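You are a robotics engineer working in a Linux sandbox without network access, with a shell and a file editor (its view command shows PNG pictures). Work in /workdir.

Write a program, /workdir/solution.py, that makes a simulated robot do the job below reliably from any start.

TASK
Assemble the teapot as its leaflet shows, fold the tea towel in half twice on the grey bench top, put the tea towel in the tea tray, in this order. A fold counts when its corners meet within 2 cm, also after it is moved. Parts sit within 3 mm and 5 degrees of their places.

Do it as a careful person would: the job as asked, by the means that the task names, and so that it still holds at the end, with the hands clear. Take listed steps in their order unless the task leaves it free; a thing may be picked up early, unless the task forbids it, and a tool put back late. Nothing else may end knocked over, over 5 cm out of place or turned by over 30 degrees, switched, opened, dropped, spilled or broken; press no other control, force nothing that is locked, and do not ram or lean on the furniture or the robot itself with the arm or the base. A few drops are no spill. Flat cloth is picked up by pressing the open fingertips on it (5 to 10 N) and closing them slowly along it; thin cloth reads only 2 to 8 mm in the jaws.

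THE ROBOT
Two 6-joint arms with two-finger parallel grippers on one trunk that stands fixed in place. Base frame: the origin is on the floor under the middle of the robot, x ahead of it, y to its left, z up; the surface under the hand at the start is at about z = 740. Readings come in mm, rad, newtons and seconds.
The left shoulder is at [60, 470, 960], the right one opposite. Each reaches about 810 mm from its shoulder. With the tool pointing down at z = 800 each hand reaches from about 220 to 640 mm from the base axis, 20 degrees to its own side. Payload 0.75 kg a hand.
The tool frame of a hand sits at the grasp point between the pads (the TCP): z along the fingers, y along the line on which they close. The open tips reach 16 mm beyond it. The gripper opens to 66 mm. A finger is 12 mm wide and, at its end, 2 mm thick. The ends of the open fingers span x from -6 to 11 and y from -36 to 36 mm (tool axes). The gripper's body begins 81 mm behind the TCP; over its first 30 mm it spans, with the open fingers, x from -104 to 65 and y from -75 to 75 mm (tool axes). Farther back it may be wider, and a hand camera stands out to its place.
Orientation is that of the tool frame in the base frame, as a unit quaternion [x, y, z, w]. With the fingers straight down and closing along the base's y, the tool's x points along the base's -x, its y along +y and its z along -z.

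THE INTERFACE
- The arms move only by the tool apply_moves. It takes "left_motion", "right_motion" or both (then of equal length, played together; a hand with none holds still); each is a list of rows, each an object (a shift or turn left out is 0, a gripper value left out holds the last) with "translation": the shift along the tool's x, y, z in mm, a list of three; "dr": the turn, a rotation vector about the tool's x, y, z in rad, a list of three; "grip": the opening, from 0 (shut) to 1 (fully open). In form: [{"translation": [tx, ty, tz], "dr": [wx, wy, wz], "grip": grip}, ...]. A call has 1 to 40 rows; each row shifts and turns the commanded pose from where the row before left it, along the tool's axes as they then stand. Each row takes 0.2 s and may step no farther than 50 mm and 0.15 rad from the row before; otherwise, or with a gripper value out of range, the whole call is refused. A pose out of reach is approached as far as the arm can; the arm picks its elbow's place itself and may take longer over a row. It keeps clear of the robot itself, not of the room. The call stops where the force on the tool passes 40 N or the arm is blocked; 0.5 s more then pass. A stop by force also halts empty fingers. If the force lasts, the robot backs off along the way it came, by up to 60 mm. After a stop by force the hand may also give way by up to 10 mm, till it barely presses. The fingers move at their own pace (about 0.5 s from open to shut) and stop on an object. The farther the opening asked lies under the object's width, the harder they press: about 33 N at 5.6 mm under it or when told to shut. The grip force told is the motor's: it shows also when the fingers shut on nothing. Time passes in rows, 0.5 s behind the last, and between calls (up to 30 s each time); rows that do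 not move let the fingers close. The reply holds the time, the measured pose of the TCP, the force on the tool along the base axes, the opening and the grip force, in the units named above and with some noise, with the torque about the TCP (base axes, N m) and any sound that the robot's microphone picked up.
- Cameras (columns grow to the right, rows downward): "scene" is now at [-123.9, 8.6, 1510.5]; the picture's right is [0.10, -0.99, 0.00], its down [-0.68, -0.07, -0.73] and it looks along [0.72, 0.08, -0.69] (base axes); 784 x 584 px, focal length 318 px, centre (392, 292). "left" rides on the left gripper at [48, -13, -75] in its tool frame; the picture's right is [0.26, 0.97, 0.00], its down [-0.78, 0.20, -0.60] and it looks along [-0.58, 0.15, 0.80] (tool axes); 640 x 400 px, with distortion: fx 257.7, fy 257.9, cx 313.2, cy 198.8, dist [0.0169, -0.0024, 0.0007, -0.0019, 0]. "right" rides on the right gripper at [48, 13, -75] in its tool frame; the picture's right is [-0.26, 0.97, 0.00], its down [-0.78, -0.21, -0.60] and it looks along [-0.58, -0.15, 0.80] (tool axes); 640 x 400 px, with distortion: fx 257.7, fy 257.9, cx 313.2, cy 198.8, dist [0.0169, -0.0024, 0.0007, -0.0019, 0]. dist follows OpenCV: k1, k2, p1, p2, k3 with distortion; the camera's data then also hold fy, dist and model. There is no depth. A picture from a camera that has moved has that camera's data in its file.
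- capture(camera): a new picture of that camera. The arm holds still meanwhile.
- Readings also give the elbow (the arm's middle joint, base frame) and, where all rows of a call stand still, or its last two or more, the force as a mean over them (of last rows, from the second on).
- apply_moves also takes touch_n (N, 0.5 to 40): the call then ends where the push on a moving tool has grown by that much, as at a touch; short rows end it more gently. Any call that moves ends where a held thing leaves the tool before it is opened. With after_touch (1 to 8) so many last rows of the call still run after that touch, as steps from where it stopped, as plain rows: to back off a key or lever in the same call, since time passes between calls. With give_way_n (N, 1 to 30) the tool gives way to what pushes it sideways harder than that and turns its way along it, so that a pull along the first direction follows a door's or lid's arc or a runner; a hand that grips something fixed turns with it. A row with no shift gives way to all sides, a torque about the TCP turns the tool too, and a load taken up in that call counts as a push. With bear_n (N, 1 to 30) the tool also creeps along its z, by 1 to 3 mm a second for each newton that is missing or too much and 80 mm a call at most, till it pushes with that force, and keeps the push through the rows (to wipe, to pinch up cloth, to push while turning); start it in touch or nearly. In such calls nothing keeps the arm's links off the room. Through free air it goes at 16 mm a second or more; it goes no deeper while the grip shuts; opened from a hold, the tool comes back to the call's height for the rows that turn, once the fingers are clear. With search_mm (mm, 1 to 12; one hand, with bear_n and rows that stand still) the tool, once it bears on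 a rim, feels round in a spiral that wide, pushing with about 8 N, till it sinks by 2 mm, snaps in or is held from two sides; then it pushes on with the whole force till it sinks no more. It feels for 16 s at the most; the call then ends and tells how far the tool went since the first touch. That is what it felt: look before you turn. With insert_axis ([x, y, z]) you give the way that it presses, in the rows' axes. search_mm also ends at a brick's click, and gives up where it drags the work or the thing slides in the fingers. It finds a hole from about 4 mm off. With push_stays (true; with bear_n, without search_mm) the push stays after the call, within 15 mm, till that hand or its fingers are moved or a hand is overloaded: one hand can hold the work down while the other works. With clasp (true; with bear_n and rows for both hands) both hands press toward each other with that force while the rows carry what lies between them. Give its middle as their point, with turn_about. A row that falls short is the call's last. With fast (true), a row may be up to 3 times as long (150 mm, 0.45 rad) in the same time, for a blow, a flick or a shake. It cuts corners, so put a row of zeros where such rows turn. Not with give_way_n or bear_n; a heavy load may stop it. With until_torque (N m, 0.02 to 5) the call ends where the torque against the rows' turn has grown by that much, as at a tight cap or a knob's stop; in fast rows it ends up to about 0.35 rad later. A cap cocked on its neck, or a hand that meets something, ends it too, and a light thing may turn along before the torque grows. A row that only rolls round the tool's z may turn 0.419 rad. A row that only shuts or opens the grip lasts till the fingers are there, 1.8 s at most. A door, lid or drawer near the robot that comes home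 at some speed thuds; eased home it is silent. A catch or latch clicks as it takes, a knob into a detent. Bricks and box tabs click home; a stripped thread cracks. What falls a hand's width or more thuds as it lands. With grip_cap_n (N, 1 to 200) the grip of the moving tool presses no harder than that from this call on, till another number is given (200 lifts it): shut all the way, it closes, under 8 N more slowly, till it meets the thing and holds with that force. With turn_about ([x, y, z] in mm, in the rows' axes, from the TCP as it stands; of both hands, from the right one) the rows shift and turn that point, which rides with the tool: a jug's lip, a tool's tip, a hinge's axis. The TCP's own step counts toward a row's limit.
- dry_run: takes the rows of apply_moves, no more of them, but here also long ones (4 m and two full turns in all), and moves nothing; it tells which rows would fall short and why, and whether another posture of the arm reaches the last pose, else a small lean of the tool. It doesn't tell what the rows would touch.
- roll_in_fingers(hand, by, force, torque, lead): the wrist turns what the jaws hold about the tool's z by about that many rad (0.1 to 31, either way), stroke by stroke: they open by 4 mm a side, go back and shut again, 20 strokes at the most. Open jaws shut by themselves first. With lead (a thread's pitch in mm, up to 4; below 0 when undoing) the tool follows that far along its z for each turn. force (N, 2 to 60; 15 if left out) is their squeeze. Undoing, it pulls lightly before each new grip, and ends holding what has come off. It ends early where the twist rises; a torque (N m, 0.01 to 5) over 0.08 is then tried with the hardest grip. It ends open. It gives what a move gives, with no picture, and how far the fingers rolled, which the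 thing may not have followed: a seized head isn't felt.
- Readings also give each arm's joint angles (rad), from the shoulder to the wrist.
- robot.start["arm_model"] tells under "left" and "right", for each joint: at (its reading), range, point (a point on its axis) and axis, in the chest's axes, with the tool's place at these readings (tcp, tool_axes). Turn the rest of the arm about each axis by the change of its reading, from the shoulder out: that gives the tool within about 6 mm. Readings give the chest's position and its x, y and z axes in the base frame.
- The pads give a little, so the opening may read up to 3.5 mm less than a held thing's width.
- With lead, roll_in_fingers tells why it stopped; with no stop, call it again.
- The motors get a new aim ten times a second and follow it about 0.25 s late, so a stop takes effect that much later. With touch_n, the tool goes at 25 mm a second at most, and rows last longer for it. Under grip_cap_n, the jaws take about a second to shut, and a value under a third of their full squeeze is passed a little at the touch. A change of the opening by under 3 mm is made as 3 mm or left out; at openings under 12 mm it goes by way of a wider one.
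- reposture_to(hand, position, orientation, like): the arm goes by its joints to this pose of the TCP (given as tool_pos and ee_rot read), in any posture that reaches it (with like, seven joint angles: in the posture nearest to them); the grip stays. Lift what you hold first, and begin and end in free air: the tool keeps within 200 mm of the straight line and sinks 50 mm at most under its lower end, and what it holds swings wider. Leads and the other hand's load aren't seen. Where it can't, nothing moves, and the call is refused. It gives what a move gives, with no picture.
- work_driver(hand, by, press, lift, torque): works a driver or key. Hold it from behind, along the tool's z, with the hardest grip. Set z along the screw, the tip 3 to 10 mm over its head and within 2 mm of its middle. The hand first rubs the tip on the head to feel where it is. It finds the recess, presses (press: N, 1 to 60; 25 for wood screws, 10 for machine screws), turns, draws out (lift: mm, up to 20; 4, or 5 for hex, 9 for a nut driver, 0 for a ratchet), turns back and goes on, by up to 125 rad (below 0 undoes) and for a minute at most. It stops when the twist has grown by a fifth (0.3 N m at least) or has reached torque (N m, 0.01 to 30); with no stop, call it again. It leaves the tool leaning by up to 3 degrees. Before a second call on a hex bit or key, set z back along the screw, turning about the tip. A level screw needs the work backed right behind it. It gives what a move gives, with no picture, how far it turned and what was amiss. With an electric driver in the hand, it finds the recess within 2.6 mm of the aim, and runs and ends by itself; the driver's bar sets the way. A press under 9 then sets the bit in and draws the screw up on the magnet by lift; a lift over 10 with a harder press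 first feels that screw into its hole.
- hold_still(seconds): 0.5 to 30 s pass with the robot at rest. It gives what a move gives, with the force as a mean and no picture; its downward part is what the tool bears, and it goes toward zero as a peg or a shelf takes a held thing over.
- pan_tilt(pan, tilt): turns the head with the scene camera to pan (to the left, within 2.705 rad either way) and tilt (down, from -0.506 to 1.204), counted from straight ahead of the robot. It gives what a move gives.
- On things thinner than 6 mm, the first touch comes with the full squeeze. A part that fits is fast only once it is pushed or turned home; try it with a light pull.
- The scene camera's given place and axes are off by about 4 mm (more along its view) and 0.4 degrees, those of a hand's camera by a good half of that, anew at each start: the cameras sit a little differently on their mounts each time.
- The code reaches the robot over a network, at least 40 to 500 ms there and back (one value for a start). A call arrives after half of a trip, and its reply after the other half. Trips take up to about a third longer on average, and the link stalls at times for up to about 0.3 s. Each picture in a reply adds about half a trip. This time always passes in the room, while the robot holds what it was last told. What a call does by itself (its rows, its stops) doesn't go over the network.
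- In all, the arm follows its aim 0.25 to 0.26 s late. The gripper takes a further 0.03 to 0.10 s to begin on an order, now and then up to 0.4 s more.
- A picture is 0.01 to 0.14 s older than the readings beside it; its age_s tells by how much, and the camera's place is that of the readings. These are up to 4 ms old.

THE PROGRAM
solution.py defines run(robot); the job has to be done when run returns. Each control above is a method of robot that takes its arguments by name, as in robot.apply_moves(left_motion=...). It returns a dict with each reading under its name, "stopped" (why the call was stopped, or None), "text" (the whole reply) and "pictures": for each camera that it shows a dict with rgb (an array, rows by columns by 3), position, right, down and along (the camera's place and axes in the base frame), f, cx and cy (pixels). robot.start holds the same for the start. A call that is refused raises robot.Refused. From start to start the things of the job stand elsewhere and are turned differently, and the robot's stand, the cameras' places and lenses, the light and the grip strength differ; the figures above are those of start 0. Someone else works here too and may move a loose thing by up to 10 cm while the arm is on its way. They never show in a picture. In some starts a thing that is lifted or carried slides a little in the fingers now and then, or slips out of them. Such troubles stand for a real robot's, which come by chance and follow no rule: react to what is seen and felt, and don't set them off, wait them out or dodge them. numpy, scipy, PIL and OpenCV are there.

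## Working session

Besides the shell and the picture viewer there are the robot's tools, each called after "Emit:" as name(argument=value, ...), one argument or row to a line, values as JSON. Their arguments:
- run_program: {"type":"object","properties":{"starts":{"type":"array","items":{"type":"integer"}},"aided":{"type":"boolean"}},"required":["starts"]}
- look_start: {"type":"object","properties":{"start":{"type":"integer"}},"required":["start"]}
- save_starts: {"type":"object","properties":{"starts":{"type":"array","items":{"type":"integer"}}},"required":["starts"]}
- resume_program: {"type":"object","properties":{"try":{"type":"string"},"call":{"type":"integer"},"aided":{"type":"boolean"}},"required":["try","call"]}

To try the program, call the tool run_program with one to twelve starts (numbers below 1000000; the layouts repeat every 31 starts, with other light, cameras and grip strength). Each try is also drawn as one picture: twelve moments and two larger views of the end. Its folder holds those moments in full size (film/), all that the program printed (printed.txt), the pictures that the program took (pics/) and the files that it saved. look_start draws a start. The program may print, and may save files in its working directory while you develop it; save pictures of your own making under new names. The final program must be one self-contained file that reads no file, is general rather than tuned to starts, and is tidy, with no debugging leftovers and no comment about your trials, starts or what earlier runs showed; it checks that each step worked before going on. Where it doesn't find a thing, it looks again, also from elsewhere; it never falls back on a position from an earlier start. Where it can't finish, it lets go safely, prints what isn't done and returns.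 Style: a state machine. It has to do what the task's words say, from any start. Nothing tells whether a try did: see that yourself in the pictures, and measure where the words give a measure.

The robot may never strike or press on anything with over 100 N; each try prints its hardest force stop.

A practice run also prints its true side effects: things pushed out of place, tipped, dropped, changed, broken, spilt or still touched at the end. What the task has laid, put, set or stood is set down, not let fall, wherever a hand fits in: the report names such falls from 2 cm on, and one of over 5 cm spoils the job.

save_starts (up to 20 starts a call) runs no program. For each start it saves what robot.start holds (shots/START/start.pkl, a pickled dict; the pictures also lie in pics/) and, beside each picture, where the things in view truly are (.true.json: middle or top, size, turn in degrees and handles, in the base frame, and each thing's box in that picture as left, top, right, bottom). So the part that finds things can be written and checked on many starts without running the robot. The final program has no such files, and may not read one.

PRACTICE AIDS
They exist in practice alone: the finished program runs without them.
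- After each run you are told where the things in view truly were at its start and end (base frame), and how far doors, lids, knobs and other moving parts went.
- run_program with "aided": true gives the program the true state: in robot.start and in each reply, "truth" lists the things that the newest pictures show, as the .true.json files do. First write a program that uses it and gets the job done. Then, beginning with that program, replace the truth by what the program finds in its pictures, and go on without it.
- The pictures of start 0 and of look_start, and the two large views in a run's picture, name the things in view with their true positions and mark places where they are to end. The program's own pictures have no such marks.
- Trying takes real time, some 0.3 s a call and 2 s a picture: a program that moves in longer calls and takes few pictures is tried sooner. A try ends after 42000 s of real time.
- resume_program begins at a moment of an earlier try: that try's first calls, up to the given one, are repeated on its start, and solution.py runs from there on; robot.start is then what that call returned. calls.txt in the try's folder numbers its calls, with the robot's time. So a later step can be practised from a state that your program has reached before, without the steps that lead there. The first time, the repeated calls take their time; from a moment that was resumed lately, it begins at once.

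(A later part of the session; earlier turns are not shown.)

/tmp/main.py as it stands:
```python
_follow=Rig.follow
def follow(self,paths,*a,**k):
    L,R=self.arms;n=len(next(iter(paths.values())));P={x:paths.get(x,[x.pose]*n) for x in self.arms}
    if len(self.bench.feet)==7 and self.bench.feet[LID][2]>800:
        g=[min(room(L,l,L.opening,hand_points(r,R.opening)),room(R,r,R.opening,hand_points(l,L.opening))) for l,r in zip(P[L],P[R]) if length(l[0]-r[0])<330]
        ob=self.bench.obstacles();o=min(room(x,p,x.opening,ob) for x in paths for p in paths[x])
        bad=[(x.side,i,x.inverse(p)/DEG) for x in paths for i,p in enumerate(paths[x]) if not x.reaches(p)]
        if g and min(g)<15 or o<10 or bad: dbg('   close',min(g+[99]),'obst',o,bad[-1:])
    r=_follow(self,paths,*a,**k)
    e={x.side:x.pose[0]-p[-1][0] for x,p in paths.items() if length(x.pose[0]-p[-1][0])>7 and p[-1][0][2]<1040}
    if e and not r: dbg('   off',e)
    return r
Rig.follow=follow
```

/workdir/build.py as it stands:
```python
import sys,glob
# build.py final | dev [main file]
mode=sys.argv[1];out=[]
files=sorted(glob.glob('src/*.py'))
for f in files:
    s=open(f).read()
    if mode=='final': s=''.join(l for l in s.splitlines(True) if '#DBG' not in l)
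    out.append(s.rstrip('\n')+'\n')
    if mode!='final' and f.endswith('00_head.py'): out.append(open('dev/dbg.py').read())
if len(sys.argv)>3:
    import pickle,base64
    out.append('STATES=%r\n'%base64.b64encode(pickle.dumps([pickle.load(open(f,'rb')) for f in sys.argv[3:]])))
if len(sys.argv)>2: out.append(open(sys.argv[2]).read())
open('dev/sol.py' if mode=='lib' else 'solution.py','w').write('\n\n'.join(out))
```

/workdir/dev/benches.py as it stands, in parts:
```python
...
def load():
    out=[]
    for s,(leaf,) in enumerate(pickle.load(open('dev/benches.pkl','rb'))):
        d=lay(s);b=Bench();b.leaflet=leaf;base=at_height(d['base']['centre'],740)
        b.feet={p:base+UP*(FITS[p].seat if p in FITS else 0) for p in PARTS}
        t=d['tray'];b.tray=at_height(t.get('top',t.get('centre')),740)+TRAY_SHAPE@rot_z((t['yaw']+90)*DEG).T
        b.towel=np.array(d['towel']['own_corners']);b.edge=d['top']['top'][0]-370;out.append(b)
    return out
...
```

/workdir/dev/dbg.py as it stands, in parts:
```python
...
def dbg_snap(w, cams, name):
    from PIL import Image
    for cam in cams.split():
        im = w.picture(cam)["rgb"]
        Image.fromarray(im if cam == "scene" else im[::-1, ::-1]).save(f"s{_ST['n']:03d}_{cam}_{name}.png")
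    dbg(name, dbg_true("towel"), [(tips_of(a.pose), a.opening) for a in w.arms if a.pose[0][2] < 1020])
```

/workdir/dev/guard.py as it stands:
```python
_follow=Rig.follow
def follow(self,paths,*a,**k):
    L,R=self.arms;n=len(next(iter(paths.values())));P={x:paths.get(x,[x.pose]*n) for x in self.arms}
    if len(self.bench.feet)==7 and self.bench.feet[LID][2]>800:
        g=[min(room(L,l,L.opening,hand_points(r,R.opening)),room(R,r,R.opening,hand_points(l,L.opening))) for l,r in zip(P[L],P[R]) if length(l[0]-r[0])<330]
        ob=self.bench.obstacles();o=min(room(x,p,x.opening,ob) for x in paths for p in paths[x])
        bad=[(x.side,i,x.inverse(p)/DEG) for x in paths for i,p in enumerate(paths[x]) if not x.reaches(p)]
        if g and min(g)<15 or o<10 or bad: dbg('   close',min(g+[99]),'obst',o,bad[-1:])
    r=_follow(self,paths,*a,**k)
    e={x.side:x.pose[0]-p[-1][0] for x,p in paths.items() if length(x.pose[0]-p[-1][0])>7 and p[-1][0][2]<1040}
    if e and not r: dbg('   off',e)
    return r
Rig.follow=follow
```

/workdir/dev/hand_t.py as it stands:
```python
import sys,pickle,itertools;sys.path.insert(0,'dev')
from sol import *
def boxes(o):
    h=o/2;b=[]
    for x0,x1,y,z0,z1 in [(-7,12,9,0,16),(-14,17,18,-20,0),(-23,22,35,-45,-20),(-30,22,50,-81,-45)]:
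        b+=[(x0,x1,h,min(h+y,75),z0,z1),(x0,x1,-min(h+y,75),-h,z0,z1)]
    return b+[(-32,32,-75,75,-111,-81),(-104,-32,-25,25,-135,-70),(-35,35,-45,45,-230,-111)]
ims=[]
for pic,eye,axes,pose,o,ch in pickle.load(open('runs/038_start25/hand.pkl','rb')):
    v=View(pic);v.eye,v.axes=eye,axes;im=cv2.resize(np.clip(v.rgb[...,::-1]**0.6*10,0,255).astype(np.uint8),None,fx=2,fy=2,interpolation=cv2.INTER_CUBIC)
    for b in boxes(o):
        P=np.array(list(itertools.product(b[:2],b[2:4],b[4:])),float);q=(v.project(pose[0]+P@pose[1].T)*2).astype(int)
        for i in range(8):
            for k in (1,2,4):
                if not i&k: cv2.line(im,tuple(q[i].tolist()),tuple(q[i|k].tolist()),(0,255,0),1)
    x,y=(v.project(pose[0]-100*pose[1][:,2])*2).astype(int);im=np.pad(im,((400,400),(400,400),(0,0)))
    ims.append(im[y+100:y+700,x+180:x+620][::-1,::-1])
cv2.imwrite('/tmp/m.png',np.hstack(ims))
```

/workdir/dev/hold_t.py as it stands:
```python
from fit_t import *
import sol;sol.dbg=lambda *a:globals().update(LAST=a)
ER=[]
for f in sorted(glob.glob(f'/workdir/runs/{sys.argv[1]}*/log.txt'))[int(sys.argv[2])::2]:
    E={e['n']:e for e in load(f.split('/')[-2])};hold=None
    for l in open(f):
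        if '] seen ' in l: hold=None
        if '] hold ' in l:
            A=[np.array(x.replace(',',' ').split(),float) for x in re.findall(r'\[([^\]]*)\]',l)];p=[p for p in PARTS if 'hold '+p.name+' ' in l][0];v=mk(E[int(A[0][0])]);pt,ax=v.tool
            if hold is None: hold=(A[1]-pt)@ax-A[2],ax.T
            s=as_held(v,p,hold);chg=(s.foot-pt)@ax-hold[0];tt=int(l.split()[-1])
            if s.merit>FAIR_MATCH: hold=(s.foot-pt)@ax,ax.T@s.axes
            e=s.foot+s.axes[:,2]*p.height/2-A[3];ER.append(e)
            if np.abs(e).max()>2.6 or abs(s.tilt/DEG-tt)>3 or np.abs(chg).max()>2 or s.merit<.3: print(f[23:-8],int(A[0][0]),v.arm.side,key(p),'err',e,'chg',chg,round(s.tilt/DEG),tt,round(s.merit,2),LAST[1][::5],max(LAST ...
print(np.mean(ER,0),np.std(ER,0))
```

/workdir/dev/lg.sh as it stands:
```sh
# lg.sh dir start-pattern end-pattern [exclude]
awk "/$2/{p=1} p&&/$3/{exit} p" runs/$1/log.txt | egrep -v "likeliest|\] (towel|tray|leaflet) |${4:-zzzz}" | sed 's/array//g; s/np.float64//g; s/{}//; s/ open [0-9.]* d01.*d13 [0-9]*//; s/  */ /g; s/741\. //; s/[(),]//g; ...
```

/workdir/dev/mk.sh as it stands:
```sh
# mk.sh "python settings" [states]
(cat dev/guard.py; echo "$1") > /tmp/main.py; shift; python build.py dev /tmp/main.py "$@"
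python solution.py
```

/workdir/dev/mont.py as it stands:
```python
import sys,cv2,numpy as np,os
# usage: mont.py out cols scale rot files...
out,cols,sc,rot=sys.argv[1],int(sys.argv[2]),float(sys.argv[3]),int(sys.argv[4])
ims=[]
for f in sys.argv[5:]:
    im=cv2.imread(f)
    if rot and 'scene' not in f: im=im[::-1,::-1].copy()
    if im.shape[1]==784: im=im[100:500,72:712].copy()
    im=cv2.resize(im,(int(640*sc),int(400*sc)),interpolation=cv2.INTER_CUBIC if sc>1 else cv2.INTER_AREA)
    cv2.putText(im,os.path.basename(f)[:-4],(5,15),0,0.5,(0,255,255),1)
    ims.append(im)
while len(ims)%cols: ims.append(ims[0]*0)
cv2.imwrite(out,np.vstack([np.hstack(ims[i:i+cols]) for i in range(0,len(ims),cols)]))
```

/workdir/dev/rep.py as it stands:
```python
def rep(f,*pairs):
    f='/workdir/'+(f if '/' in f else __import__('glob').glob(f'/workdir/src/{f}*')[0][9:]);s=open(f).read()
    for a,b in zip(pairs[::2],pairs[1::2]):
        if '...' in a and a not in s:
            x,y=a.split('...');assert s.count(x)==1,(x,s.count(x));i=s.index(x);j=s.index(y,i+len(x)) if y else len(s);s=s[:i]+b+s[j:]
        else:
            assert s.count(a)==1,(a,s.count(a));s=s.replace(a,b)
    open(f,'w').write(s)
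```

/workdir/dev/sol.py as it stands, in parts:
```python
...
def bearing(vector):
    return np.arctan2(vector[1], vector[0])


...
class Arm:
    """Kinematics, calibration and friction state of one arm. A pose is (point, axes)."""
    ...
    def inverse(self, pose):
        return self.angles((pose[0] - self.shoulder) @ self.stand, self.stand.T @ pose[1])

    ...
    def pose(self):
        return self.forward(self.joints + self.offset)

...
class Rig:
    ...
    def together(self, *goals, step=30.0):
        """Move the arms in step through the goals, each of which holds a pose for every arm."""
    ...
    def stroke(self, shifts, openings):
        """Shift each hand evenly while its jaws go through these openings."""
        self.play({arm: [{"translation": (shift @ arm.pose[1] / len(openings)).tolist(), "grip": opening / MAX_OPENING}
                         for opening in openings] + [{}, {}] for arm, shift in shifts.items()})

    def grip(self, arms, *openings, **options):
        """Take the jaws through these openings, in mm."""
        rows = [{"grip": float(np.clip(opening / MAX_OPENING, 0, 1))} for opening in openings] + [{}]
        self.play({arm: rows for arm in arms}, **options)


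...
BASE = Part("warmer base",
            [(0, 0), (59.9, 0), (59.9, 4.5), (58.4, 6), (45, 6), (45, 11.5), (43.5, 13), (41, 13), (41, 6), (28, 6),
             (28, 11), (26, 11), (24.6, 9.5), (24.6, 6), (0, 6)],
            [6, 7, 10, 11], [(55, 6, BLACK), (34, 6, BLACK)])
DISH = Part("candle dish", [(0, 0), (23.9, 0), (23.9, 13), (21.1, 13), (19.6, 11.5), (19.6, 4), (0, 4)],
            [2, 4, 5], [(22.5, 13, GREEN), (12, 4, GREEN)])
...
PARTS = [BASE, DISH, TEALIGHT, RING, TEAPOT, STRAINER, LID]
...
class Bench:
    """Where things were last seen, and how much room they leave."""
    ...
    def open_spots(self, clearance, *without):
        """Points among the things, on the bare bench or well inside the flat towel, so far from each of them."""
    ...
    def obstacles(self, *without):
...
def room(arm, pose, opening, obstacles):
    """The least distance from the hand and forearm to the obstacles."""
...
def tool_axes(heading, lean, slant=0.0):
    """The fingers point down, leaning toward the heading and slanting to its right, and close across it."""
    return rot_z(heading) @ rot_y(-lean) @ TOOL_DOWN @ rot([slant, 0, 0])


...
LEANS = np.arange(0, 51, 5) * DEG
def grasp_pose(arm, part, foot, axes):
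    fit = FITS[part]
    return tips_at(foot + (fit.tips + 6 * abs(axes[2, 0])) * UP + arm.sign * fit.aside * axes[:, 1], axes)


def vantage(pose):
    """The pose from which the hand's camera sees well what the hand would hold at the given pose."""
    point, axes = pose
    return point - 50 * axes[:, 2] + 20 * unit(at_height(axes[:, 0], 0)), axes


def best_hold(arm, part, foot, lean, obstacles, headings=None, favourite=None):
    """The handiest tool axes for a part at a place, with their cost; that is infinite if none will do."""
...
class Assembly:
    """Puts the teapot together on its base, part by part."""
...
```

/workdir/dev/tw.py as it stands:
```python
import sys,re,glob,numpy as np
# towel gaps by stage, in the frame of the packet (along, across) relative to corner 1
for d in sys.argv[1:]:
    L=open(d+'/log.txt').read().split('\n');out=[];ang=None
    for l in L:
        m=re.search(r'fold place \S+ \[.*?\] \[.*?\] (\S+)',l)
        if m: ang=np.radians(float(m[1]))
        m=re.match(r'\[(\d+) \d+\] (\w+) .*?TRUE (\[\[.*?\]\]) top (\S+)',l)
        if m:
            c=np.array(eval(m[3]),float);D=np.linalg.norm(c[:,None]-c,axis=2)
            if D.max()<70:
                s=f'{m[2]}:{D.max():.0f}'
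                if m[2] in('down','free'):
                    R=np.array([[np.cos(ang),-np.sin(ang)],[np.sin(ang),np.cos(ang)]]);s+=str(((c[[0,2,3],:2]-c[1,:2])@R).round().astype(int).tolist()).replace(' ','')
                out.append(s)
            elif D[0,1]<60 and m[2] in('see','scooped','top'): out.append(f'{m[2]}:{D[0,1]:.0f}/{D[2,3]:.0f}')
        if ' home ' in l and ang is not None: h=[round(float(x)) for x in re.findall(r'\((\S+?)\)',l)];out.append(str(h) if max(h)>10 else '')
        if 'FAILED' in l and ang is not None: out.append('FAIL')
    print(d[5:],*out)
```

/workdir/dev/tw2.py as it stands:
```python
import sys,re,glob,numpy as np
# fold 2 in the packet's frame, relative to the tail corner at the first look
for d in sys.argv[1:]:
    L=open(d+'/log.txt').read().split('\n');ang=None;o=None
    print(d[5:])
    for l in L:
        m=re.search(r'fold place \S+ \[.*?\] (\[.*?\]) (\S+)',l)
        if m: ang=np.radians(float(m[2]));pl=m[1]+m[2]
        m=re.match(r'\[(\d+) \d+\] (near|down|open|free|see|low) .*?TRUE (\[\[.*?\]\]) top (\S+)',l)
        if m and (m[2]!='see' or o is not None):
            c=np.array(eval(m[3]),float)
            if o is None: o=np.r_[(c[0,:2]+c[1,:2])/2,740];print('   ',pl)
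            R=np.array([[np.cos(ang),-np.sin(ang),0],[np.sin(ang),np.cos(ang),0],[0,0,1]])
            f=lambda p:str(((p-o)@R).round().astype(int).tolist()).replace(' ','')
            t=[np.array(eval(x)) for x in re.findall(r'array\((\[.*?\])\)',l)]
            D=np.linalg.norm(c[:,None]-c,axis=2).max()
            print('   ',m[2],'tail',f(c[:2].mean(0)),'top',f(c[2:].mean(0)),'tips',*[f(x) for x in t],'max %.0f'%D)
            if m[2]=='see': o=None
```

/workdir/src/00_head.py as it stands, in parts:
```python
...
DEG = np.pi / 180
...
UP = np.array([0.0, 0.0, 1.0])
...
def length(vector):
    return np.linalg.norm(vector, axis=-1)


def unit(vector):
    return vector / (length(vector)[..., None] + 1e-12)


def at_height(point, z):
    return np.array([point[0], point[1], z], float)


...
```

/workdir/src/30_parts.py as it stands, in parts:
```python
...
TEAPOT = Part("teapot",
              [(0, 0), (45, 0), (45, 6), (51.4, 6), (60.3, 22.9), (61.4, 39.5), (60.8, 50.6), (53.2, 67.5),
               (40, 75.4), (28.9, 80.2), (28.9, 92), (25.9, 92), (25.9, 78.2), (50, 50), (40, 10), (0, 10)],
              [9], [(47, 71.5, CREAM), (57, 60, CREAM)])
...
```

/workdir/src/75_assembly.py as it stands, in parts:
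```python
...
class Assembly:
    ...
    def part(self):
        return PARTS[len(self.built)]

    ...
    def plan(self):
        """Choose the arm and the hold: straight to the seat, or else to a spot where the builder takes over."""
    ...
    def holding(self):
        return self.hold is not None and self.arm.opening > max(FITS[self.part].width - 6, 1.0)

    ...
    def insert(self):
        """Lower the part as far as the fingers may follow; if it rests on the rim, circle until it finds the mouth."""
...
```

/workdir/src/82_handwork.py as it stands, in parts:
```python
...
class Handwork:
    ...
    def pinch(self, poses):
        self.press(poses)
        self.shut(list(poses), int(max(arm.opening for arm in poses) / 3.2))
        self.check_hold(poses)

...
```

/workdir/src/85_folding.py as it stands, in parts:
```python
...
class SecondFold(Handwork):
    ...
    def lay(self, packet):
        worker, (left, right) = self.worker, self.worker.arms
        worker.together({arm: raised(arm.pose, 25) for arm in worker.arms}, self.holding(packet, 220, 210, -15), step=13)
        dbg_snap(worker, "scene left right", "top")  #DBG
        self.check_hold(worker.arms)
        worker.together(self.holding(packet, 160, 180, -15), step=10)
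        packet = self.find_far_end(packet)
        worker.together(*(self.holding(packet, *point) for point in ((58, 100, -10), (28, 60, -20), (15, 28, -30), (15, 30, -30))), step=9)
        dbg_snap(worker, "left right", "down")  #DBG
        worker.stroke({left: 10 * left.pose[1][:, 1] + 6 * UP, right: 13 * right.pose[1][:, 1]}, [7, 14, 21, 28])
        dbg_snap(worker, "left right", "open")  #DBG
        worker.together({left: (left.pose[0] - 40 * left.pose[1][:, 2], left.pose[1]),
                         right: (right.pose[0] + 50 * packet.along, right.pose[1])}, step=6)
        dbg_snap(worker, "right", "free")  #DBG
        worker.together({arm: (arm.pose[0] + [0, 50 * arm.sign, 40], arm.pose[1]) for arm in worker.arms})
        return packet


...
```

```bash
cd /workdir; python dev/tw.py runs/055*; python dev/tw2.py runs/055* | grep -v "near\|free"
```

```text
055_start31 see:9/13 see:8/13 scooped:7/9 top:7/12 down:35[[5,-4],[-22,-9],[-18,-7]] open:34 free:22[[4,-5],[-17,-11],[-10,-9]] see:22 see:22 shut:24 towing:29 towed:28 see:27 [33, 35, 12, 18]
055_start32 see:8/12 see:8/12 scooped:6/8 top:5/12 down:44[[4,-5],[-23,-2],[-20,-3]] open:51 free:12[[4,-5],[-7,-8],[-3,-7]] see:12 see:11 shut:11 towing:21 towed:17 see:17 [1, 13, 39, 8] see:18 [31, 34, 32, 31]
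055_start33 see:9/10 see:8/10 scooped:6/13 top:7/14 down:53[[2,-6],[-30,-9],[-20,-8]] open:58 free:22[[2,-6],[-15,-16],[-9,-14]] see:22 see:19 see:19 shut:17 towing:25 towed:17 see:16 [18, 42, 25, 10] see:16 [30, 34, 32, 26]
055_start34 see:9/12 see:8/12 scooped:9/9 top:8/13 down:55[[7,-3],[-27,-4],[-20,-7]] see:8/38 see:8/37 see:8/39 see:9/53 [15, -5, 17, 8] see:8/50 [33, 26, 25, 25]
055_start38 see:9/40 see:8/40 scooped:9/24 top:7/13 down:46[[6,-5],[-29,-2],[-18,-5]] open:46 free:19[[6,-3],[-11,-4],[-3,-7]] see:19 see:19 shut:18 towing:33 towed:28 see:26 [29, 39, 20, 15]
055_start39 see:8/15 see:9/14 scooped:9/7 top:9/12 down:53[[8,-1],[-21,-3],[-17,-4]] free:11[[8,-1],[3,-8],[7,-7]] see:11 see:10 shut:10 FAIL see:11 shut:10 FAIL see:10 shut:10 towing:28 towed:26 see:25 [28, 40, 22, 15]
055_start40 see:8/11 see:8/12 scooped:6/7 top:7/8 down:55[[4,-5],[-21,3],[-18,2]] open:56 free:10[[4,-5],[-6,-7],[-5,-8]] see:10 see:11 shut:13 towing:16 towed:17 see:16 [29, 35, 31, 19]
055_start41 see:7/10 see:8/11 scooped:8/7 top:8/9 down:51[[6,-4],[-22,3],[-17,2]] see:8/74 see:7/70 see:7/70 towing:26 towed:22 see:21 [29, 39, 15, 18]
055_start43
055_start45 see:9/12 see:9/12 scooped:8/5 top:8/6 down:49[[6,-5],[-22,-9],[-20,-10]] open:48 free:17[[6,-5],[-7,-15],[-6,-15]] see:17 see:16 see:17 shut:20 towing:26 towed:21 see:20 [19, 43, 23, 11]
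055_start31
    [390.  70. 741.]-25.00
    down tail [1,4,2] top [-22,-3,21] tips [-39,112,40] [-38,28,18] max 35
    open tail [1,0,2] top [-20,-4,23] tips [-38,118,39] [-46,20,16] max 34
    see tail [1,1,2] top [-14,-7,5] tips max 22
055_start32
    [410.  20. 741.]-30.00
    down tail [-1,-1,2] top [-24,-1,33] tips [-38,112,39] [-37,28,20] max 44
    open tail [-1,-1,2] top [-26,2,38] tips [-36,118,43] [-45,24,22] max 51
    see tail [-1,-1,2] top [-7,-6,4] tips max 12
055_start33
    [390.   0. 741.]-30.00
    down tail [0,0,2] top [-26,-6,38] tips [-43,112,41] [-41,31,28] max 53
    open tail [0,0,2] top [-36,-4,37] tips [-39,121,45] [-50,29,31] max 58
    see tail [0,0,2] top [-13,-12,4] tips max 22
055_start34
    [390.   0. 741.]-35.00
    down tail [0,0,2] top [-27,-4,42] tips [-49,108,40] [-38,30,32] max 55
    open tail [0,0,2] top [-52,6,32] tips [-47,114,40] [-48,27,35] max 72
    see tail [0,0,2] top [-73,3,14] tips max 95
055_start38
    [410.  10. 741.]-30.00
    down tail [0,1,2] top [-26,0,31] tips [-35,113,41] [-34,29,21] max 46
    open tail [0,0,2] top [-23,3,34] tips [-34,120,41] [-45,27,23] max 46
    see tail [0,0,2] top [-10,-4,8] tips max 19
055_start39
    [390.   0. 741.]-35.00
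    down tail [0,0,2] top [-23,-3,44] tips [-38,111,40] [-35,32,34] max 53
    open tail [0,0,2] top [-47,1,24] tips [-35,117,45] [-41,30,37] max 73
    see tail [0,0,2] top [1,-7,5] tips max 11
055_start40
    [390.  20. 741.]-40.00
    down tail [0,0,2] top [-21,5,48] tips [-39,112,39] [-34,34,34] max 55
    open tail [0,0,2] top [-33,4,38] tips [-37,115,43] [-44,34,38] max 56
    see tail [0,0,2] top [-7,-5,5] tips max 10
055_start41
    [390.   0. 741.]-35.00
    down tail [0,0,2] top [-23,4,42] tips [-42,110,41] [-37,33,32] max 51
    open tail [0,0,2] top [-51,7,24] tips [-40,116,46] [-45,30,34] max 77
    see tail [0,0,2] top [-36,5,7] tips max 77
055_start43
055_start45
    [390.   0. 741.]-35.00
    down tail [0,0,2] top [-24,-7,41] tips [-46,108,39] [-38,29,33] max 49
    open tail [0,0,2] top [-26,-6,36] tips [-45,113,41] [-45,28,35] max 48
    see tail [0,0,2] top [-9,-13,3] tips max 17
```

```bash
cd /workdir && egrep "leaflet|handle|cal " runs/055_start43/log.txt | cut -c1-260 | head -8; grep -h "off" runs/055*/log.txt | wc -l
```

```text
[4 8] leaflet [739.5 331.1 872.5] 82.75 0.54
[101 230] cal [(array([-0.1,  0. ,  0. ,  0.7, -2. , -0.1]), array([-5.7, -0.7, -0.3]), array([-0.1, -0.1,  0. ])), (array([-0.2,  0.1, -0.5,  0.9,  2.6,  1.3]), array([ 7. , -1.6,  0.5]), array([0.2, 0.2, 0. ]))] [ 0.   0.   0.1 -0.1 -0.   0.  -0.  -0. ]
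[101 230] leaflet [740.9 335.1 872.5] 82.30 0.61
[101 230] handle -92.00 [('warmer base', array([492.3, 349.6])), ('candle dish', array([616.4,  23.9])), ('tealight', array([616.9, -92.6])), ('warmer ring', array([566.5, 573. ])), ('teapot', array([322.7, 424.9])), ('strainer', array([452.8, 526. ])), ('lid'
[103 233] leaflet [740.9 335.1 872.5] 82.30 0.62
[105 237] leaflet [741.1 335.1 872.5] 83.65 0.58
[107 241] leaflet [744.  335.6 872.5] 82.75 0.60
[109 244] leaflet [742.5 334.1 872.5] 82.75 0.61
108
```

```bash
cd /workdir && W=230 sh dev/lg.sh 055_start39 "STATE put_in_tray" zzzzz "around|SEE|home"; for s in 31 32 33 38 40 41 45; do W=60 sh dev/lg.sh 055_start$s "STATE put_in_tray" zzzzz | egrep "pressed|shut" | head -2 | tr '\n' ' '; echo; done; ls runs/055_start39/*tow*; python dev/mont.py /tmp/m.png 3 0.7 0 runs/055_start39/*right_tow* runs/055_start39/*scene_tow* runs/055_start40/*right_tow*  runs/055_start40/*scene_tow*
```

```text
437 STATE put_in_tray
441 corner -1 1 0.88 [ 325 -213 ] moved [-5.9 -4.2] 0.00 true-seen []
445 pressed [[2.2 1.8 1. ] [ 0.2 -0.1 8. ]]
447 shut [12.0] TRUE [[385 7 742] [387 -1 741] [392 2 746] [390 8 744]] top 761 sides [197 136 171 128] 
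447 FAILED the tea towel is not in the fingers
447 STATE let_go_of_towel
449 STATE look_at_towel
453 see TRUE [[390 22 742] [392 14 741] [397 18 746] [395 24 744]] top 763 sides [199 137 196 139] []
453 STATE put_in_tray
457 corner -1 1 0.86 [ 325 -208 ] moved [-6.7 0.7] 0.00 true-seen []
462 pressed [[0.3 0.4 0.6] [-0.8 -0.1 8.1]]
464 shut [12.2] TRUE [[385 8 742] [387 0 741] [391 3 746] [389 9 744]] top 761 sides [198 136 168 129] 
464 FAILED the tea towel is not in the fingers
464 STATE let_go_of_towel
466 STATE look_at_towel
470 see TRUE [[389 22 742] [391 14 741] [396 17 746] [394 23 744]] top 761 sides [199 138 194 139] []
470 STATE put_in_tray
474 corner -1 1 0.87 [ 325 -208 ] moved [-8.2 4.3] 0.00 true-seen []
480 pressed [[1.  1.3 0.5] [-0.3 -0.9 7.9]]
482 shut [3.6] TRUE [[383 9 743] [384 1 741] [387 0 746] [385 9 744]] top 767 sides [182 135 154 137] 
485 towing TRUE [[333 -203 741] [336 -207 741] [335 -225 759] [328 -213 748]] top 798 sides [182 148 151 140] [[ 319 -407 775] 3.2]
487 towed TRUE [[271 -293 748] [277 -291 747] [293 -305 753] [277 -304 750]] top 777 sides [134 186 149 155] [[ 443 -421 754] 3.2]
489 STATE look_at_towel
493 see TRUE [[269 -294 748] [276 -292 747] [290 -306 753] [275 -304 750]] top 768 sides [135 200 148 192] []
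493 STATE check_teapot
401 pressed [[1.2 0.9 1.7] [-1.4 -1.8 7.4]] 403 shut [4.6] TRUE [[427 154 743] [426 147 741] [437 132 74 
443 pressed [[1.2 0.6 2. ] [0.  0.1 7. ]] 445 shut [6.5] TRUE [[405 109 743] [402 105 741] [409 99 746 
445 pressed [[1.3 1.4 0.2] [-0.2 -0.3 8.8]] 447 shut [4.9] TRUE [[399 54 743] [396 49 741] [409 40 746]  
419 pressed [[0.8 1.8 0.4] [-1.  -1.6 10.9]] 421 shut [6.3] TRUE [[382 83 743] [382 76 741] [388 67 750]  
462 pressed [[-1.6 0.5 1.6] [-0.5 -1.2 9.4]] 464 shut [5.0] TRUE [[409 -70 743] [406 -76 741] [411 -82 74 
479 pressed [[2.5 2.9 0.1] [-0.7 -0.9 9.6]] 481 shut [3.9] TRUE [[367 34 742] [366 27 741] [387 -39 749] 
460 pressed [[1.5 3.9 1.3] [0.2 0.8 7.1]] 462 shut [3.9] TRUE [[408 -17 743] [407 -24 741] [420 -33 74 
runs/055_start39/s484_scene_towing.png
runs/055_start39/s485_right_towing.png
runs/055_start39/s487_right_towed.png
```

View /tmp/m.png

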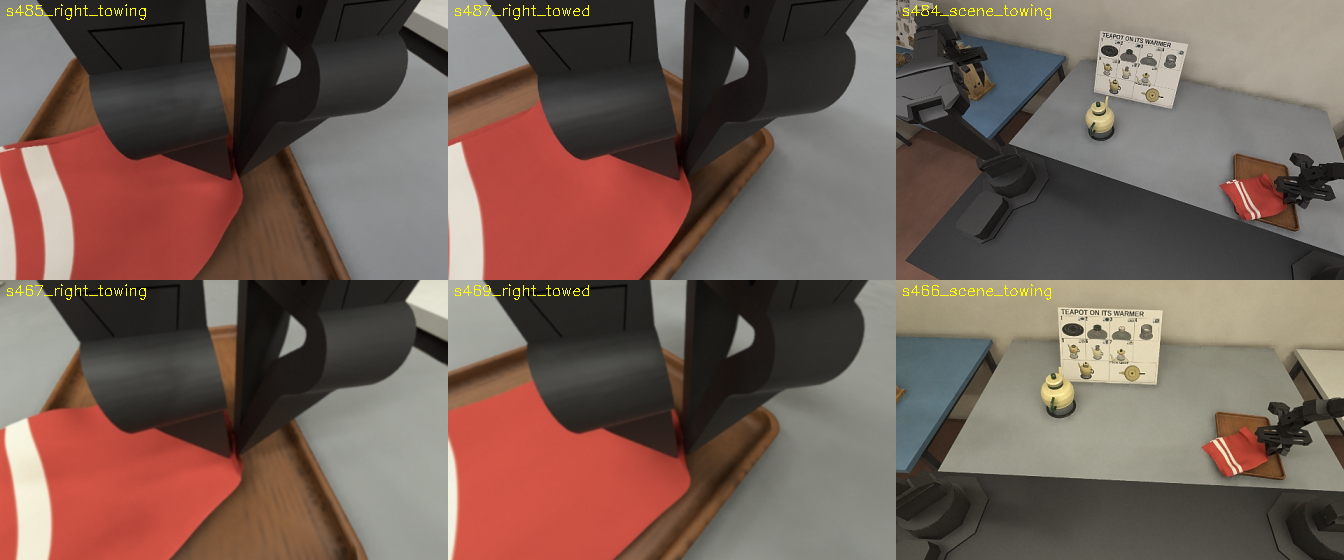

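```bash
cd /workdir && python - <<'E'
import sys; sys.path.insert(0,'dev')
from rep import rep
rep('82','0.8 < arm.opening < 10','0.8 < arm.opening < 16','worker.grip(worker.arms, 15, 30, 44)','worker.grip(worker.arms, 20, 32, 44)')
rep('85','GAP, INSIDE = 44, 22','GAP, INSIDE = 48, 19',
'tool_axes(heading + np.pi / 2, lean * DEG)) for lean in (0, 10, -10, 20, 30))','tool_axes(heading + np.pi / 2, lean * DEG, -5 * DEG)) for lean in (0, 10, -10, 20, 30))',
'''        self.pinch({arm: grasp})
''','''        self.pinch({arm: grasp})
        dbg_snap(worker, "right", "pinched")  #DBG
''',
'worker.stroke({arm: -10 * arm.pose[1][:, 1]}, [10, 18, 26])','worker.stroke({arm: -10 * arm.pose[1][:, 1]}, arm.opening + np.array([7, 14, 21]))',
'''worker.stroke({left: 10 * left.pose[1][:, 1] + 6 * UP, right: 13 * right.pose[1][:, 1]}, [7, 14, 21, 28])''',
'''worker.stroke({left: 10 * left.pose[1][:, 1] + 6 * UP, right: 11 * packet.along + 2 * UP}, [7, 13, 19, 25])''',
'((58, 100, -10), (28, 60, -20), (15, 28, -30), (15, 30, -30))','((50, 100, -10), (20, 60, -22), (7, 28, -35), (7, 30, -35))',
'self.holding(packet, -25, 28, -30)','self.holding(packet, -35, 30, -35)',
'right.pose[0] + 50 * packet.along','right.pose[0] + 35 * packet.along')
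E
ls runs/055_start40/state* runs/055_start34/state* | tr '\n' ' '; grep STATE runs/055_start40/log.txt | tail -8 | tr '\n' ' ';  grep STATE runs/055_start34/log.txt | tail -12| tr '\n' ' '; sh dev/mk.sh "" runs/055_start34/state*.pkl
```

```text
runs/055_start34/state119.pkl runs/055_start34/state142.pkl runs/055_start34/state146.pkl runs/055_start34/state149.pkl runs/055_start34/state166.pkl runs/055_start34/state189.pkl runs/055_start34/state216.pkl runs/055_start34/state242.pkl runs/055_start34/state274.pkl runs/055_start34/state297.pkl runs/055_start34/state323.pkl runs/055_start34/state327.pkl runs/055_start34/state353.pkl runs/055_start34/state357.pkl runs/055_start34/state367.pkl runs/055_start34/state371.pkl runs/055_start34/state394.pkl runs/055_start34/state411.pkl runs/055_start34/state415.pkl runs/055_start34/state426.pkl runs/055_start34/state430.pkl runs/055_start34/state438.pkl runs/055_start34/state442.pkl runs/055_start34/state460.pkl runs/055_start34/state464.pkl runs/055_start34/state470.pkl runs/055_start34/state474.pkl runs/055_start34/state97.pkl runs/055_start40/state118.pkl runs/055_start40/state131.pkl runs/055_start40/state134.pkl runs/055_start40/state156.pkl runs/055_start40/state180.pkl runs/055_start40/state210.pkl runs/055_start40/state234.pkl runs/055_start40/state259.pkl runs/055_start40/state288.pkl runs/055_start40/state303.pkl runs/055_start40/state306.pkl runs/055_start40/state323.pkl runs/055_start40/state349.pkl runs/055_start40/state353.pkl runs/055_start40/state379.pkl runs/055_start40/state383.pkl runs/055_start40/state394.pkl runs/055_start40/state398.pkl runs/055_start40/state421.pkl runs/055_start40/state438.pkl runs/055_start40/state442.pkl runs/055_start40/state450.pkl runs/055_start40/state454.pkl runs/055_start40/state471.pkl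 runs/055_start40/state475.pkl runs/055_start40/state98.pkl [398 798] STATE take_end [421 845] STATE fold_again [438 874] STATE look_at_towel [442 881] STATE slide_towel [450 912] STATE look_at_towel [454 922] STATE put_in_tray [471 958] STATE look_at_towel [475 965] STATE check_teapot [371 736] STATE take_end [394 780] STATE fold_again [411 806] STATE look_at_towel [415 813] STATE slide_towel [426 846] STATE look_at_towel [430 855] STATE slide_towel [438 875] STATE look_at_towel [442 882] STATE put_in_tray [460 918] STATE look_at_towel [464 924] STATE slide_towel [470 939] STATE look_at_towel [474 944] STATE check_teapot 
```

```bash
cd /workdir && ls -l --time-style=full-iso runs/055_start*/film.png runs/054*/film.png | awk '{print $7,$9}'
```

```text
00:00:00.000000000 runs/054_start42/film.png
00:00:00.000000000 runs/055_start31/film.png
00:00:00.000000000 runs/055_start32/film.png
00:00:00.000000000 runs/055_start33/film.png
00:00:00.000000000 runs/055_start34/film.png
00:00:00.000000000 runs/055_start38/film.png
00:00:00.000000000 runs/055_start39/film.png
00:00:00.000000000 runs/055_start40/film.png
00:00:00.000000000 runs/055_start41/film.png
00:00:00.000000000 runs/055_start43/film.png
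00:00:00.000000000 runs/055_start45/film.png
```

Emit:
resume_program(
  try="055_start34",
  call=394,
  aided=true,
)

```text
start 34: the program ran to its end; ended at 922 s after 67 calls; force stops 0; side effects: none; picture: runs/056_start34/film.png
truly, at the start (base frame, mm): teapot warmer base middle [469.0, 262.0, 746.0], turned -93.0 degrees; candle dish middle [584.0, -47.0, 746.0], turned 97.0 degrees; tealight middle [566.0, -428.0, 748.0], turned -140.0 degrees; warmer ring middle [552.0, 451.0, 762.0], turned 77.0 degrees; enamel teapot middle [294.0, 294.0, 786.0], turned -110.0 degrees; tea strainer middle [593.0, 237.0, 773.0], turned 23.0 degrees; teapot lid middle [448.0, -572.0, 756.0], turned 2.0 degrees; tea towel middle [402.0, -69.0, 741.0], its own corners [[241.0, -263.0, 741.0], [521.0, -284.0, 741.0], [556.0, 117.0, 741.0], [276.0, 137.0, 743.0]], 100% lying open; grey bench top top [550.0, -50.0, 740.0], turned -90.0 degrees; tray top [339.0, -379.0, 746.0], turned -92.0 degrees; tea tray middle [339.0, -379.0, 749.0], turned -92.0 degrees
truly, at the end (base frame, mm): teapot warmer base middle [469.0, 262.0, 746.0], turned -93.0 degrees; warmer ring middle [470.0, 262.0, 768.0], turned 51.0 degrees; enamel teapot middle [471.0, 263.0, 831.0], turned -179.0 degrees; tea strainer middle [471.0, 263.0, 855.0], turned 7.0 degrees; teapot lid middle [472.0, 263.0, 897.0], turned 111.0 degrees; tea towel middle [344.0, -377.0, 750.0], its own corners [[248.0, -305.0, 749.0], [253.0, -306.0, 747.0], [255.0, -311.0, 755.0], [248.0, -307.0, 750.0]], 27% lying open; grey bench top top [550.0, -50.0, 740.0], turned -90.0 degrees; tray top [339.0, -379.0, 746.0], turned -92.0 degrees; notched panel middle [460.0, 975.0, 865.0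], turned -90.0 degrees; tea tray middle [339.0, -379.0, 749.0], turned -92.0 degrees; bulb holder middle [260.0, 990.0, 752.0], turned -90.0 degrees
All done.
```

```bash
cd /workdir; python dev/tw.py runs/056*; python dev/tw2.py runs/056*; egrep "TEXT|off|close|corner|shut|pressed" runs/056*/log.txt | cut -c1-150; python dev/mont.py /tmp/m.png 3 0.7 0 runs/056*/s0*right_down* runs/056*/s0*right_open* runs/056*/s0*free* runs/056*/*pinched* runs/056*/*right_tow*
```

```text
056_start34 top:7/12 down:46[[7,-3],[-10,-2],[-6,-4]] open:12 free:12[[7,-3],[6,-7],[7,-9]] see:12 see:12 shut:10 pinched:10 towing:15 towed:9 see:9 [14, 6, 22, 7] see:11 [34, 34, 31, 28]
056_start34
    [390. -50. 741.]-25.00
    near tail [0,0,2] top [-133,-30,146] tips [-136,85,143] [-137,6,134] max 205
    down tail [0,0,2] top [-11,-1,42] tips [-41,108,39] [-31,30,36] max 46
    open tail [0,0,2] top [3,-6,6] tips [-42,115,37] [-21,33,44] max 12
    free tail [0,0,2] top [3,-6,6] tips [-49,145,61] [16,35,52] max 12
    see tail [0,0,2] top [3,-6,6] tips max 12
[0 780]    close 11.08 obst 39.96 []
[1 787]    off {'right': array([ -1.1,   1.8, -11.7])}
[8 793] corner 1 -1 0.89 [ 478.7 -136.6  741. ] moved [28.6 16.4] 0.00 true-seen [[0.9, 1.1, 2.0], [-6.2, 4.4, 0.0]]
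[14 801]    close 66.55 obst 31.51 [('right', 6, array([ 26.8,  83. ,  17.2,  37.7,  93. , -52.8]))]
[15 805]    off {'right': array([ 0.8, -2.7,  7.7])}
[16 805]    close 99 obst 21.89 [('right', 0, array([ 25.1,  76.5,  26.1,  37.2,  91.7, -56. ]))]
[17 807]    off {'right': array([  1.9,  -4.5, -15.9])}
[17 807]    close 99 obst 43.22 [('right', 2, array([ 21.6,  67.8,  18.3,  38.2, 108.1, -47.2]))]
[25 828] pressed [(array([0.5, 0.6, 2.3]), array([-2.4, -3.3,  7.9]))]
[36 856] corner -1 1 0.93 [ 332. -246.  741.] moved [-6.8 -4.7] 0.00 true-seen []
[38 860]    close 99 obst 5.91 []
[41 865] pressed [(array([0. , 0.2, 0.4]), array([-2. , -2.6,  8.2]))]
[43 876] shut [3.9] TRUE [[389, -26, 743], [388, -34, 741], [387, -32, 748], [389, -25, 744]] top 763.0 sides [196 140 196 101] open 0.26 d01 8 d23 8 
[59 909] pressed [(array([1.8, 0.5, 2.2]), array([-1.1, -1. , 11.9]))]
```

View /tmp/m.png

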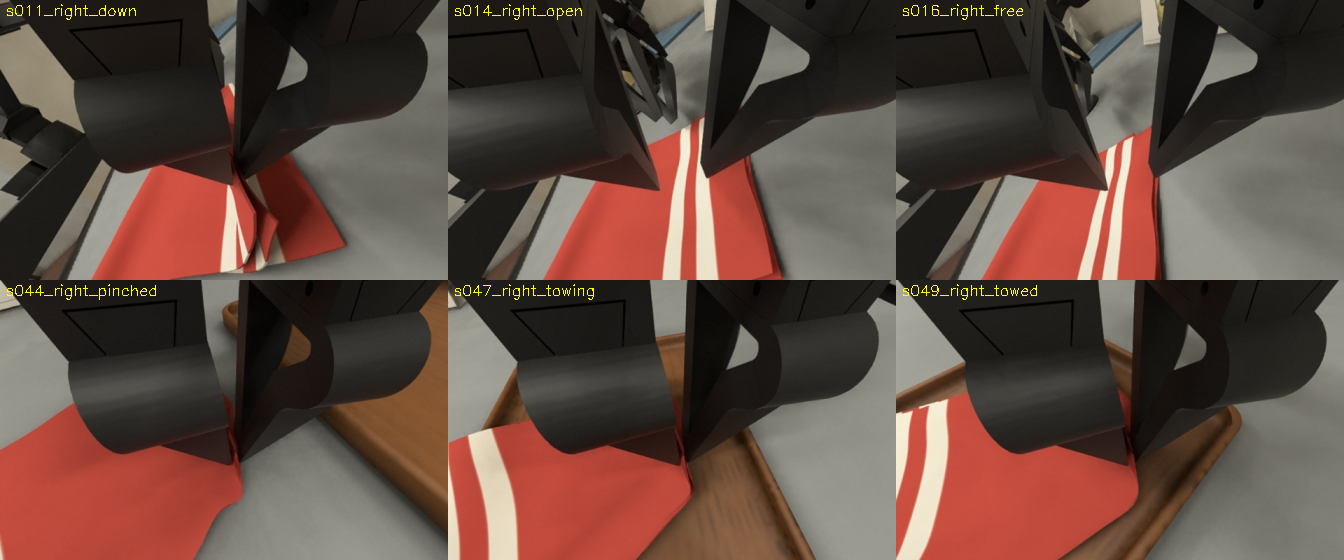

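```bash
cd /workdir && python build.py lib && cat > /tmp/a.py <<'E'
import sys; sys.path.insert(0,'dev')
from sol import *
import pickle
s=pickle.load(open('runs/055_start43/state101.pkl','rb'))
class W: pass
w=W(); w.arms=w.left,w.right=Arm('left'),Arm('right'); b=w.bench=Bench()
for a,d in zip(w.arms,s['arms']): vars(a).update(d)
b.feet={p:s['feet'][p.name] for p in PARTS};vars(b).update(s['rest'])
A=Assembly(w)
for arm in w.arms:
    print(arm.side,[best_hold(arm,DISH,b.feet[DISH],l,b.obstacles(DISH))[0] for l in LEANS])
print('seat',[best_hold(w.left,DISH,A.seat,l,b.obstacles(DISH,BASE))[0] for l in LEANS])
sp=[x for x in b.open_spots(80,DISH) if abs(x[1])<250];print(len(sp), b.towel, b.tray)
for arm in w.arms:
  for l in LEANS[5:]:
    p=grasp_pose(arm,DISH,b.feet[DISH],tool_axes(bearing(b.feet[DISH]-arm.shoulder),l));print(arm.side,round(l/DEG),arm.inverse(p)/DEG,room(arm,p,64,b.obstacles(DISH)))
E
python /tmp/a.py | sed 's/np.float64//g'; sed -n 1,40p dev/plan_t.py; ls dev/hand_t.py dev/hold_t.py; head -30 dev/asm.py
```

```text
left [inf, inf, inf, inf, inf, inf, inf, inf, inf, inf, inf]
right [inf, inf, inf, inf, inf, inf, inf, inf, inf, inf, inf]
seat [(0.0), (5.0), (10.0), (14.999999999999998), (20.0), (28.0), (36.0), (44.0), (51.99999999999999), (57.0), (62.0)]
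70 [[ 293.3 -145.8  742. ]
 [ 575.2 -148.2  742. ]
 [ 578.7  253.8  742. ]
 [ 296.8  256.2  742. ]] [[ 248.3 -379.7  754. ]
 [ 511.9 -365.   754. ]
 [ 500.7 -163.3  754. ]
 [ 237.1 -178.   754. ]]
left 25 [-38.4  91.7   0.    0.   63.3   0. ] 48.2080406381989
left 30 [-38.4  92.5   0.    0.   57.6   0. ] 47.67598472079598
left 35 [-38.4  84.   19.2   0.   41.9  -0. ] 46.60702448997412
left 40 [-38.4  79.   31.5   0.   29.5  -0. ] 45.6910080003845
left 45 [-38.4  76.4  39.5   0.   19.1  -0. ] 44.945946296813666
left 50 [-38.4  75.   45.5   0.    9.7  -0. ] 44.389541053526955
right 25 [42.  91.6  0.  -0.3 63.3 -0. ] 34.18103952261886
right 30 [42.  92.4  0.  -0.3 57.6 -0. ] 31.40368208632283
right 35 [42.  93.3  0.  -0.3 51.6 -0. ] 28.42959007808806
right 40 [42.  93.3  2.3 -0.3 44.4  0. ] 24.81089544167575
right 45 [42.  83.9 23.8 -0.4 27.2  0.1] 21.000925650926305
right 50 [42.  81.  32.7 -0.5 16.3  0.3] 16.62727747113485
from benches import *
ims=[];B=load()
for s,b in enumerate(B):
    if b.leaflet is None or b.leaflet[0,0]<550: b.leaflet=np.array([740,b.feet[BASE][1]-130,740])+LEAFLET_SHAPE
    b.handle=np.pi
    class W: pass
    w=W();w.left,w.right=w.arms=Arm('left'),Arm('right');w.bench=b
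    c=b.towel;flat=Cloth(at_height(c.mean(0),741),bearing(c[0]+c[1]-c[2]-c[3]),FLAT);out=[]
    sol.dbg=lambda *a:out.append(' '.join(f'{x:.0f}' if isinstance(x,float) else str(x[:2].round()) if isinstance(x,np.ndarray) else str(x) for x in a))
    im=pic(s,b);t=time.time()
    def show(c,col): cv2.polylines(im,[px([c.corner(*k) for k in SQUARE[:,:2]])],1,col)
    try:
        f=FirstFold(w);fp=b.footprints()[len(SIGHT_LINE):]
        if flat.clearance(fp)<10:
            goal=max((flat.shifted([x,y]) for x in range(-40,41,10) for y in range(-50,51,5)),key=lambda c:min(c.clearance(fp),22)-length(c.middle-flat.middle)/10);flat=f.strokes(flat,goal)[1]
        g={a:f.grasp(a,flat) for a in w.arms};out.append(str([(round(201-abs((tips_of(p)-flat.middle)@flat.along)),round(np.arcsin(-p[1][2,0])/DEG)) for p in g.values()])+f' {flat.clearance(fp):.0f}')
        s0=f.place(flat,g);show(s0,(0,200,200))
        st,pk=SecondFold(w).places();show(st,(255,0,0));show(pk,(0,0,0));f.strokes(s0,st)
        tp=Tow(w).place();show(tp,(0,200,0));f.strokes(pk,tp)
    except StepFailed as e: out.append(str(e).upper())
    print(s,*out,f'{time.time()-t:.1f}s');ims.append(im)
sheet(ims,'/tmp/p.png')
dev/hand_t.py
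dev/hold_t.py
def run(robot):
    w=Worker(Spy(robot));w.survey(0);a=Assembly(w);fails=0;dbg_state(w)
    while len(a.built)<7 and fails<7:
        try:
            a.plan()
            a.pick()
            if a.goal is None: a.carry();a.insert();fails+=not a.check_seat()
            else: a.set_down()
        except StepFailed as e:
            dbg('FAILED',e);fails+=1
            if a.holding(): return
            a.hold=None;a.look_around(0)
    w.park(*w.arms);w.scene_view();dbg_state(w)
```

```bash
cd /workdir && python - <<'E'
import sys; sys.path.insert(0,'dev')
from rep import rep
rep('10','        return q[1] < 77 and...\n\n    @property','''        return (q[1] < 79.3 and 27 < q[2] < 158 and abs(q[3]) < 75 and 11 < q[4] < 115 and abs(q[5]) < 166
                and length((pose[0] - self.shoulder)[:2]) > 165)''')
rep('60','return point - 50 * axes[:, 2] + 20 * unit(at_height(axes[:, 0], 0)), axes','return point + at_height(-45 * axes[:, 2], 50) + 20 * unit(at_height(axes[:, 0], 0)), axes')
rep('85','''        worker.together({left: (left.pose[0] - 40...        return packet

''','''        worker.together({left: (left.pose[0] - 40 * left.pose[1][:, 2], left.pose[1]),
                         right: self.holding(packet, -35, 30, -30)[right]}, step=6)
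        dbg_snap(worker, "right", "free")  #DBG
        worker.together({arm: (arm.pose[0] + [-25, 45 * arm.sign, 40], arm.pose[1]) for arm in worker.arms})
''')
E
python build.py lib; cat dev/benches.py | head -30; cat > dev/plan_a.py <<'E'
from benches import *
import copy
for s,b in enumerate(load()):
    class W: pass
    w=W();w.left,w.right=w.arms=Arm('left'),Arm('right');w.bench=b;A=Assembly(w);out=[]
    try:
        while len(A.built)<7:
            A.plan();l=round(np.arccos(-A.axes[0][2,2])/DEG)
            out.append(f"{A.part.name.split()[-1][:4]}{A.arm.side[0].upper()}{l}"+('>' if A.goal is not None else '')+(f"({length((b.feet[A.part]-A.arm.shoulder)[:2]):.0f})" if l>=40 else ''))
            if A.part is TEAPOT: b.handle+=bearing(A.axes[1][:, 0]) - bearing(A.axes[0][:, 0])
            if A.goal is None: b.feet[A.part]=A.seat;A.built.append(A.part)
            else: b.feet[A.part]=A.goal
    except StepFailed as e: out.append(str(e).upper())
    print(s,*out)
a=Arm('left');far=np.array([[0,0,0.]])
for r in range(690,750,8): print(r,[round(l/DEG) for l in LEANS if best_hold(a,DISH,np.array([60+r,470,740.]),l,far)[1] is not None])
E
cd dev && python plan_a.py
```

```text
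import sys;sys.path.insert(0,'dev')
import sol;from sol import *
import plot;from plot import lay,px,draw,sheet,rect
sol.dbg=lambda *a:None
def load():
    out=[]
    for s,(leaf,) in enumerate(pickle.load(open('dev/benches.pkl','rb'))):
        d=lay(s);b=Bench();b.leaflet=leaf;base=at_height(d['base']['centre'],740)
        b.feet={p:base+UP*(FITS[p].seat if p in FITS else 0) for p in PARTS}
        t=d['tray'];b.tray=at_height(t.get('top',t.get('centre')),740)+TRAY_SHAPE@rot_z((t['yaw']+90)*DEG).T
        b.towel=np.array(d['towel']['own_corners']);b.edge=d['top']['top'][0]-370;out.append(b)
    return out
def pic(s,b):
    im=draw(s);cv2.polylines(im,[px(b.leaflet)],1,(200,0,200));return im
if __name__=='__main__':
    L=[]
    for s in range(31):
        v=View(pickle.load(open(f'shots/{s}/start.pkl','rb'))['pictures']['scene']);b=Bench();b.read_flat_things(v);L.append((b.leaflet,));print(s,None if b.leaflet is None else b.leaflet[[0,3],:2].ravel())
    pickle.dump(L,open('dev/benches.pkl','wb'))
    sheet([pic(s,b) for s,b in enumerate(load()) if b.leaflet is not None],'/tmp/p.png')Traceback (most recent call last):
  File "/workdir/dev/plan_a.py", line 3, in <module>
    for s,b in enumerate(load()):
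                         ~~~~^^
  File "/workdir/dev/benches.py", line 7, in load
    for s,(leaf,) in enumerate(pickle.load(open('dev/benches.pkl','rb'))):
                                           ~~~~^^^^^^^^^^^^^^^^^^^^^^^^
FileNotFoundError: [Errno 2] No such file or directory: 'dev/benches.pkl'
```

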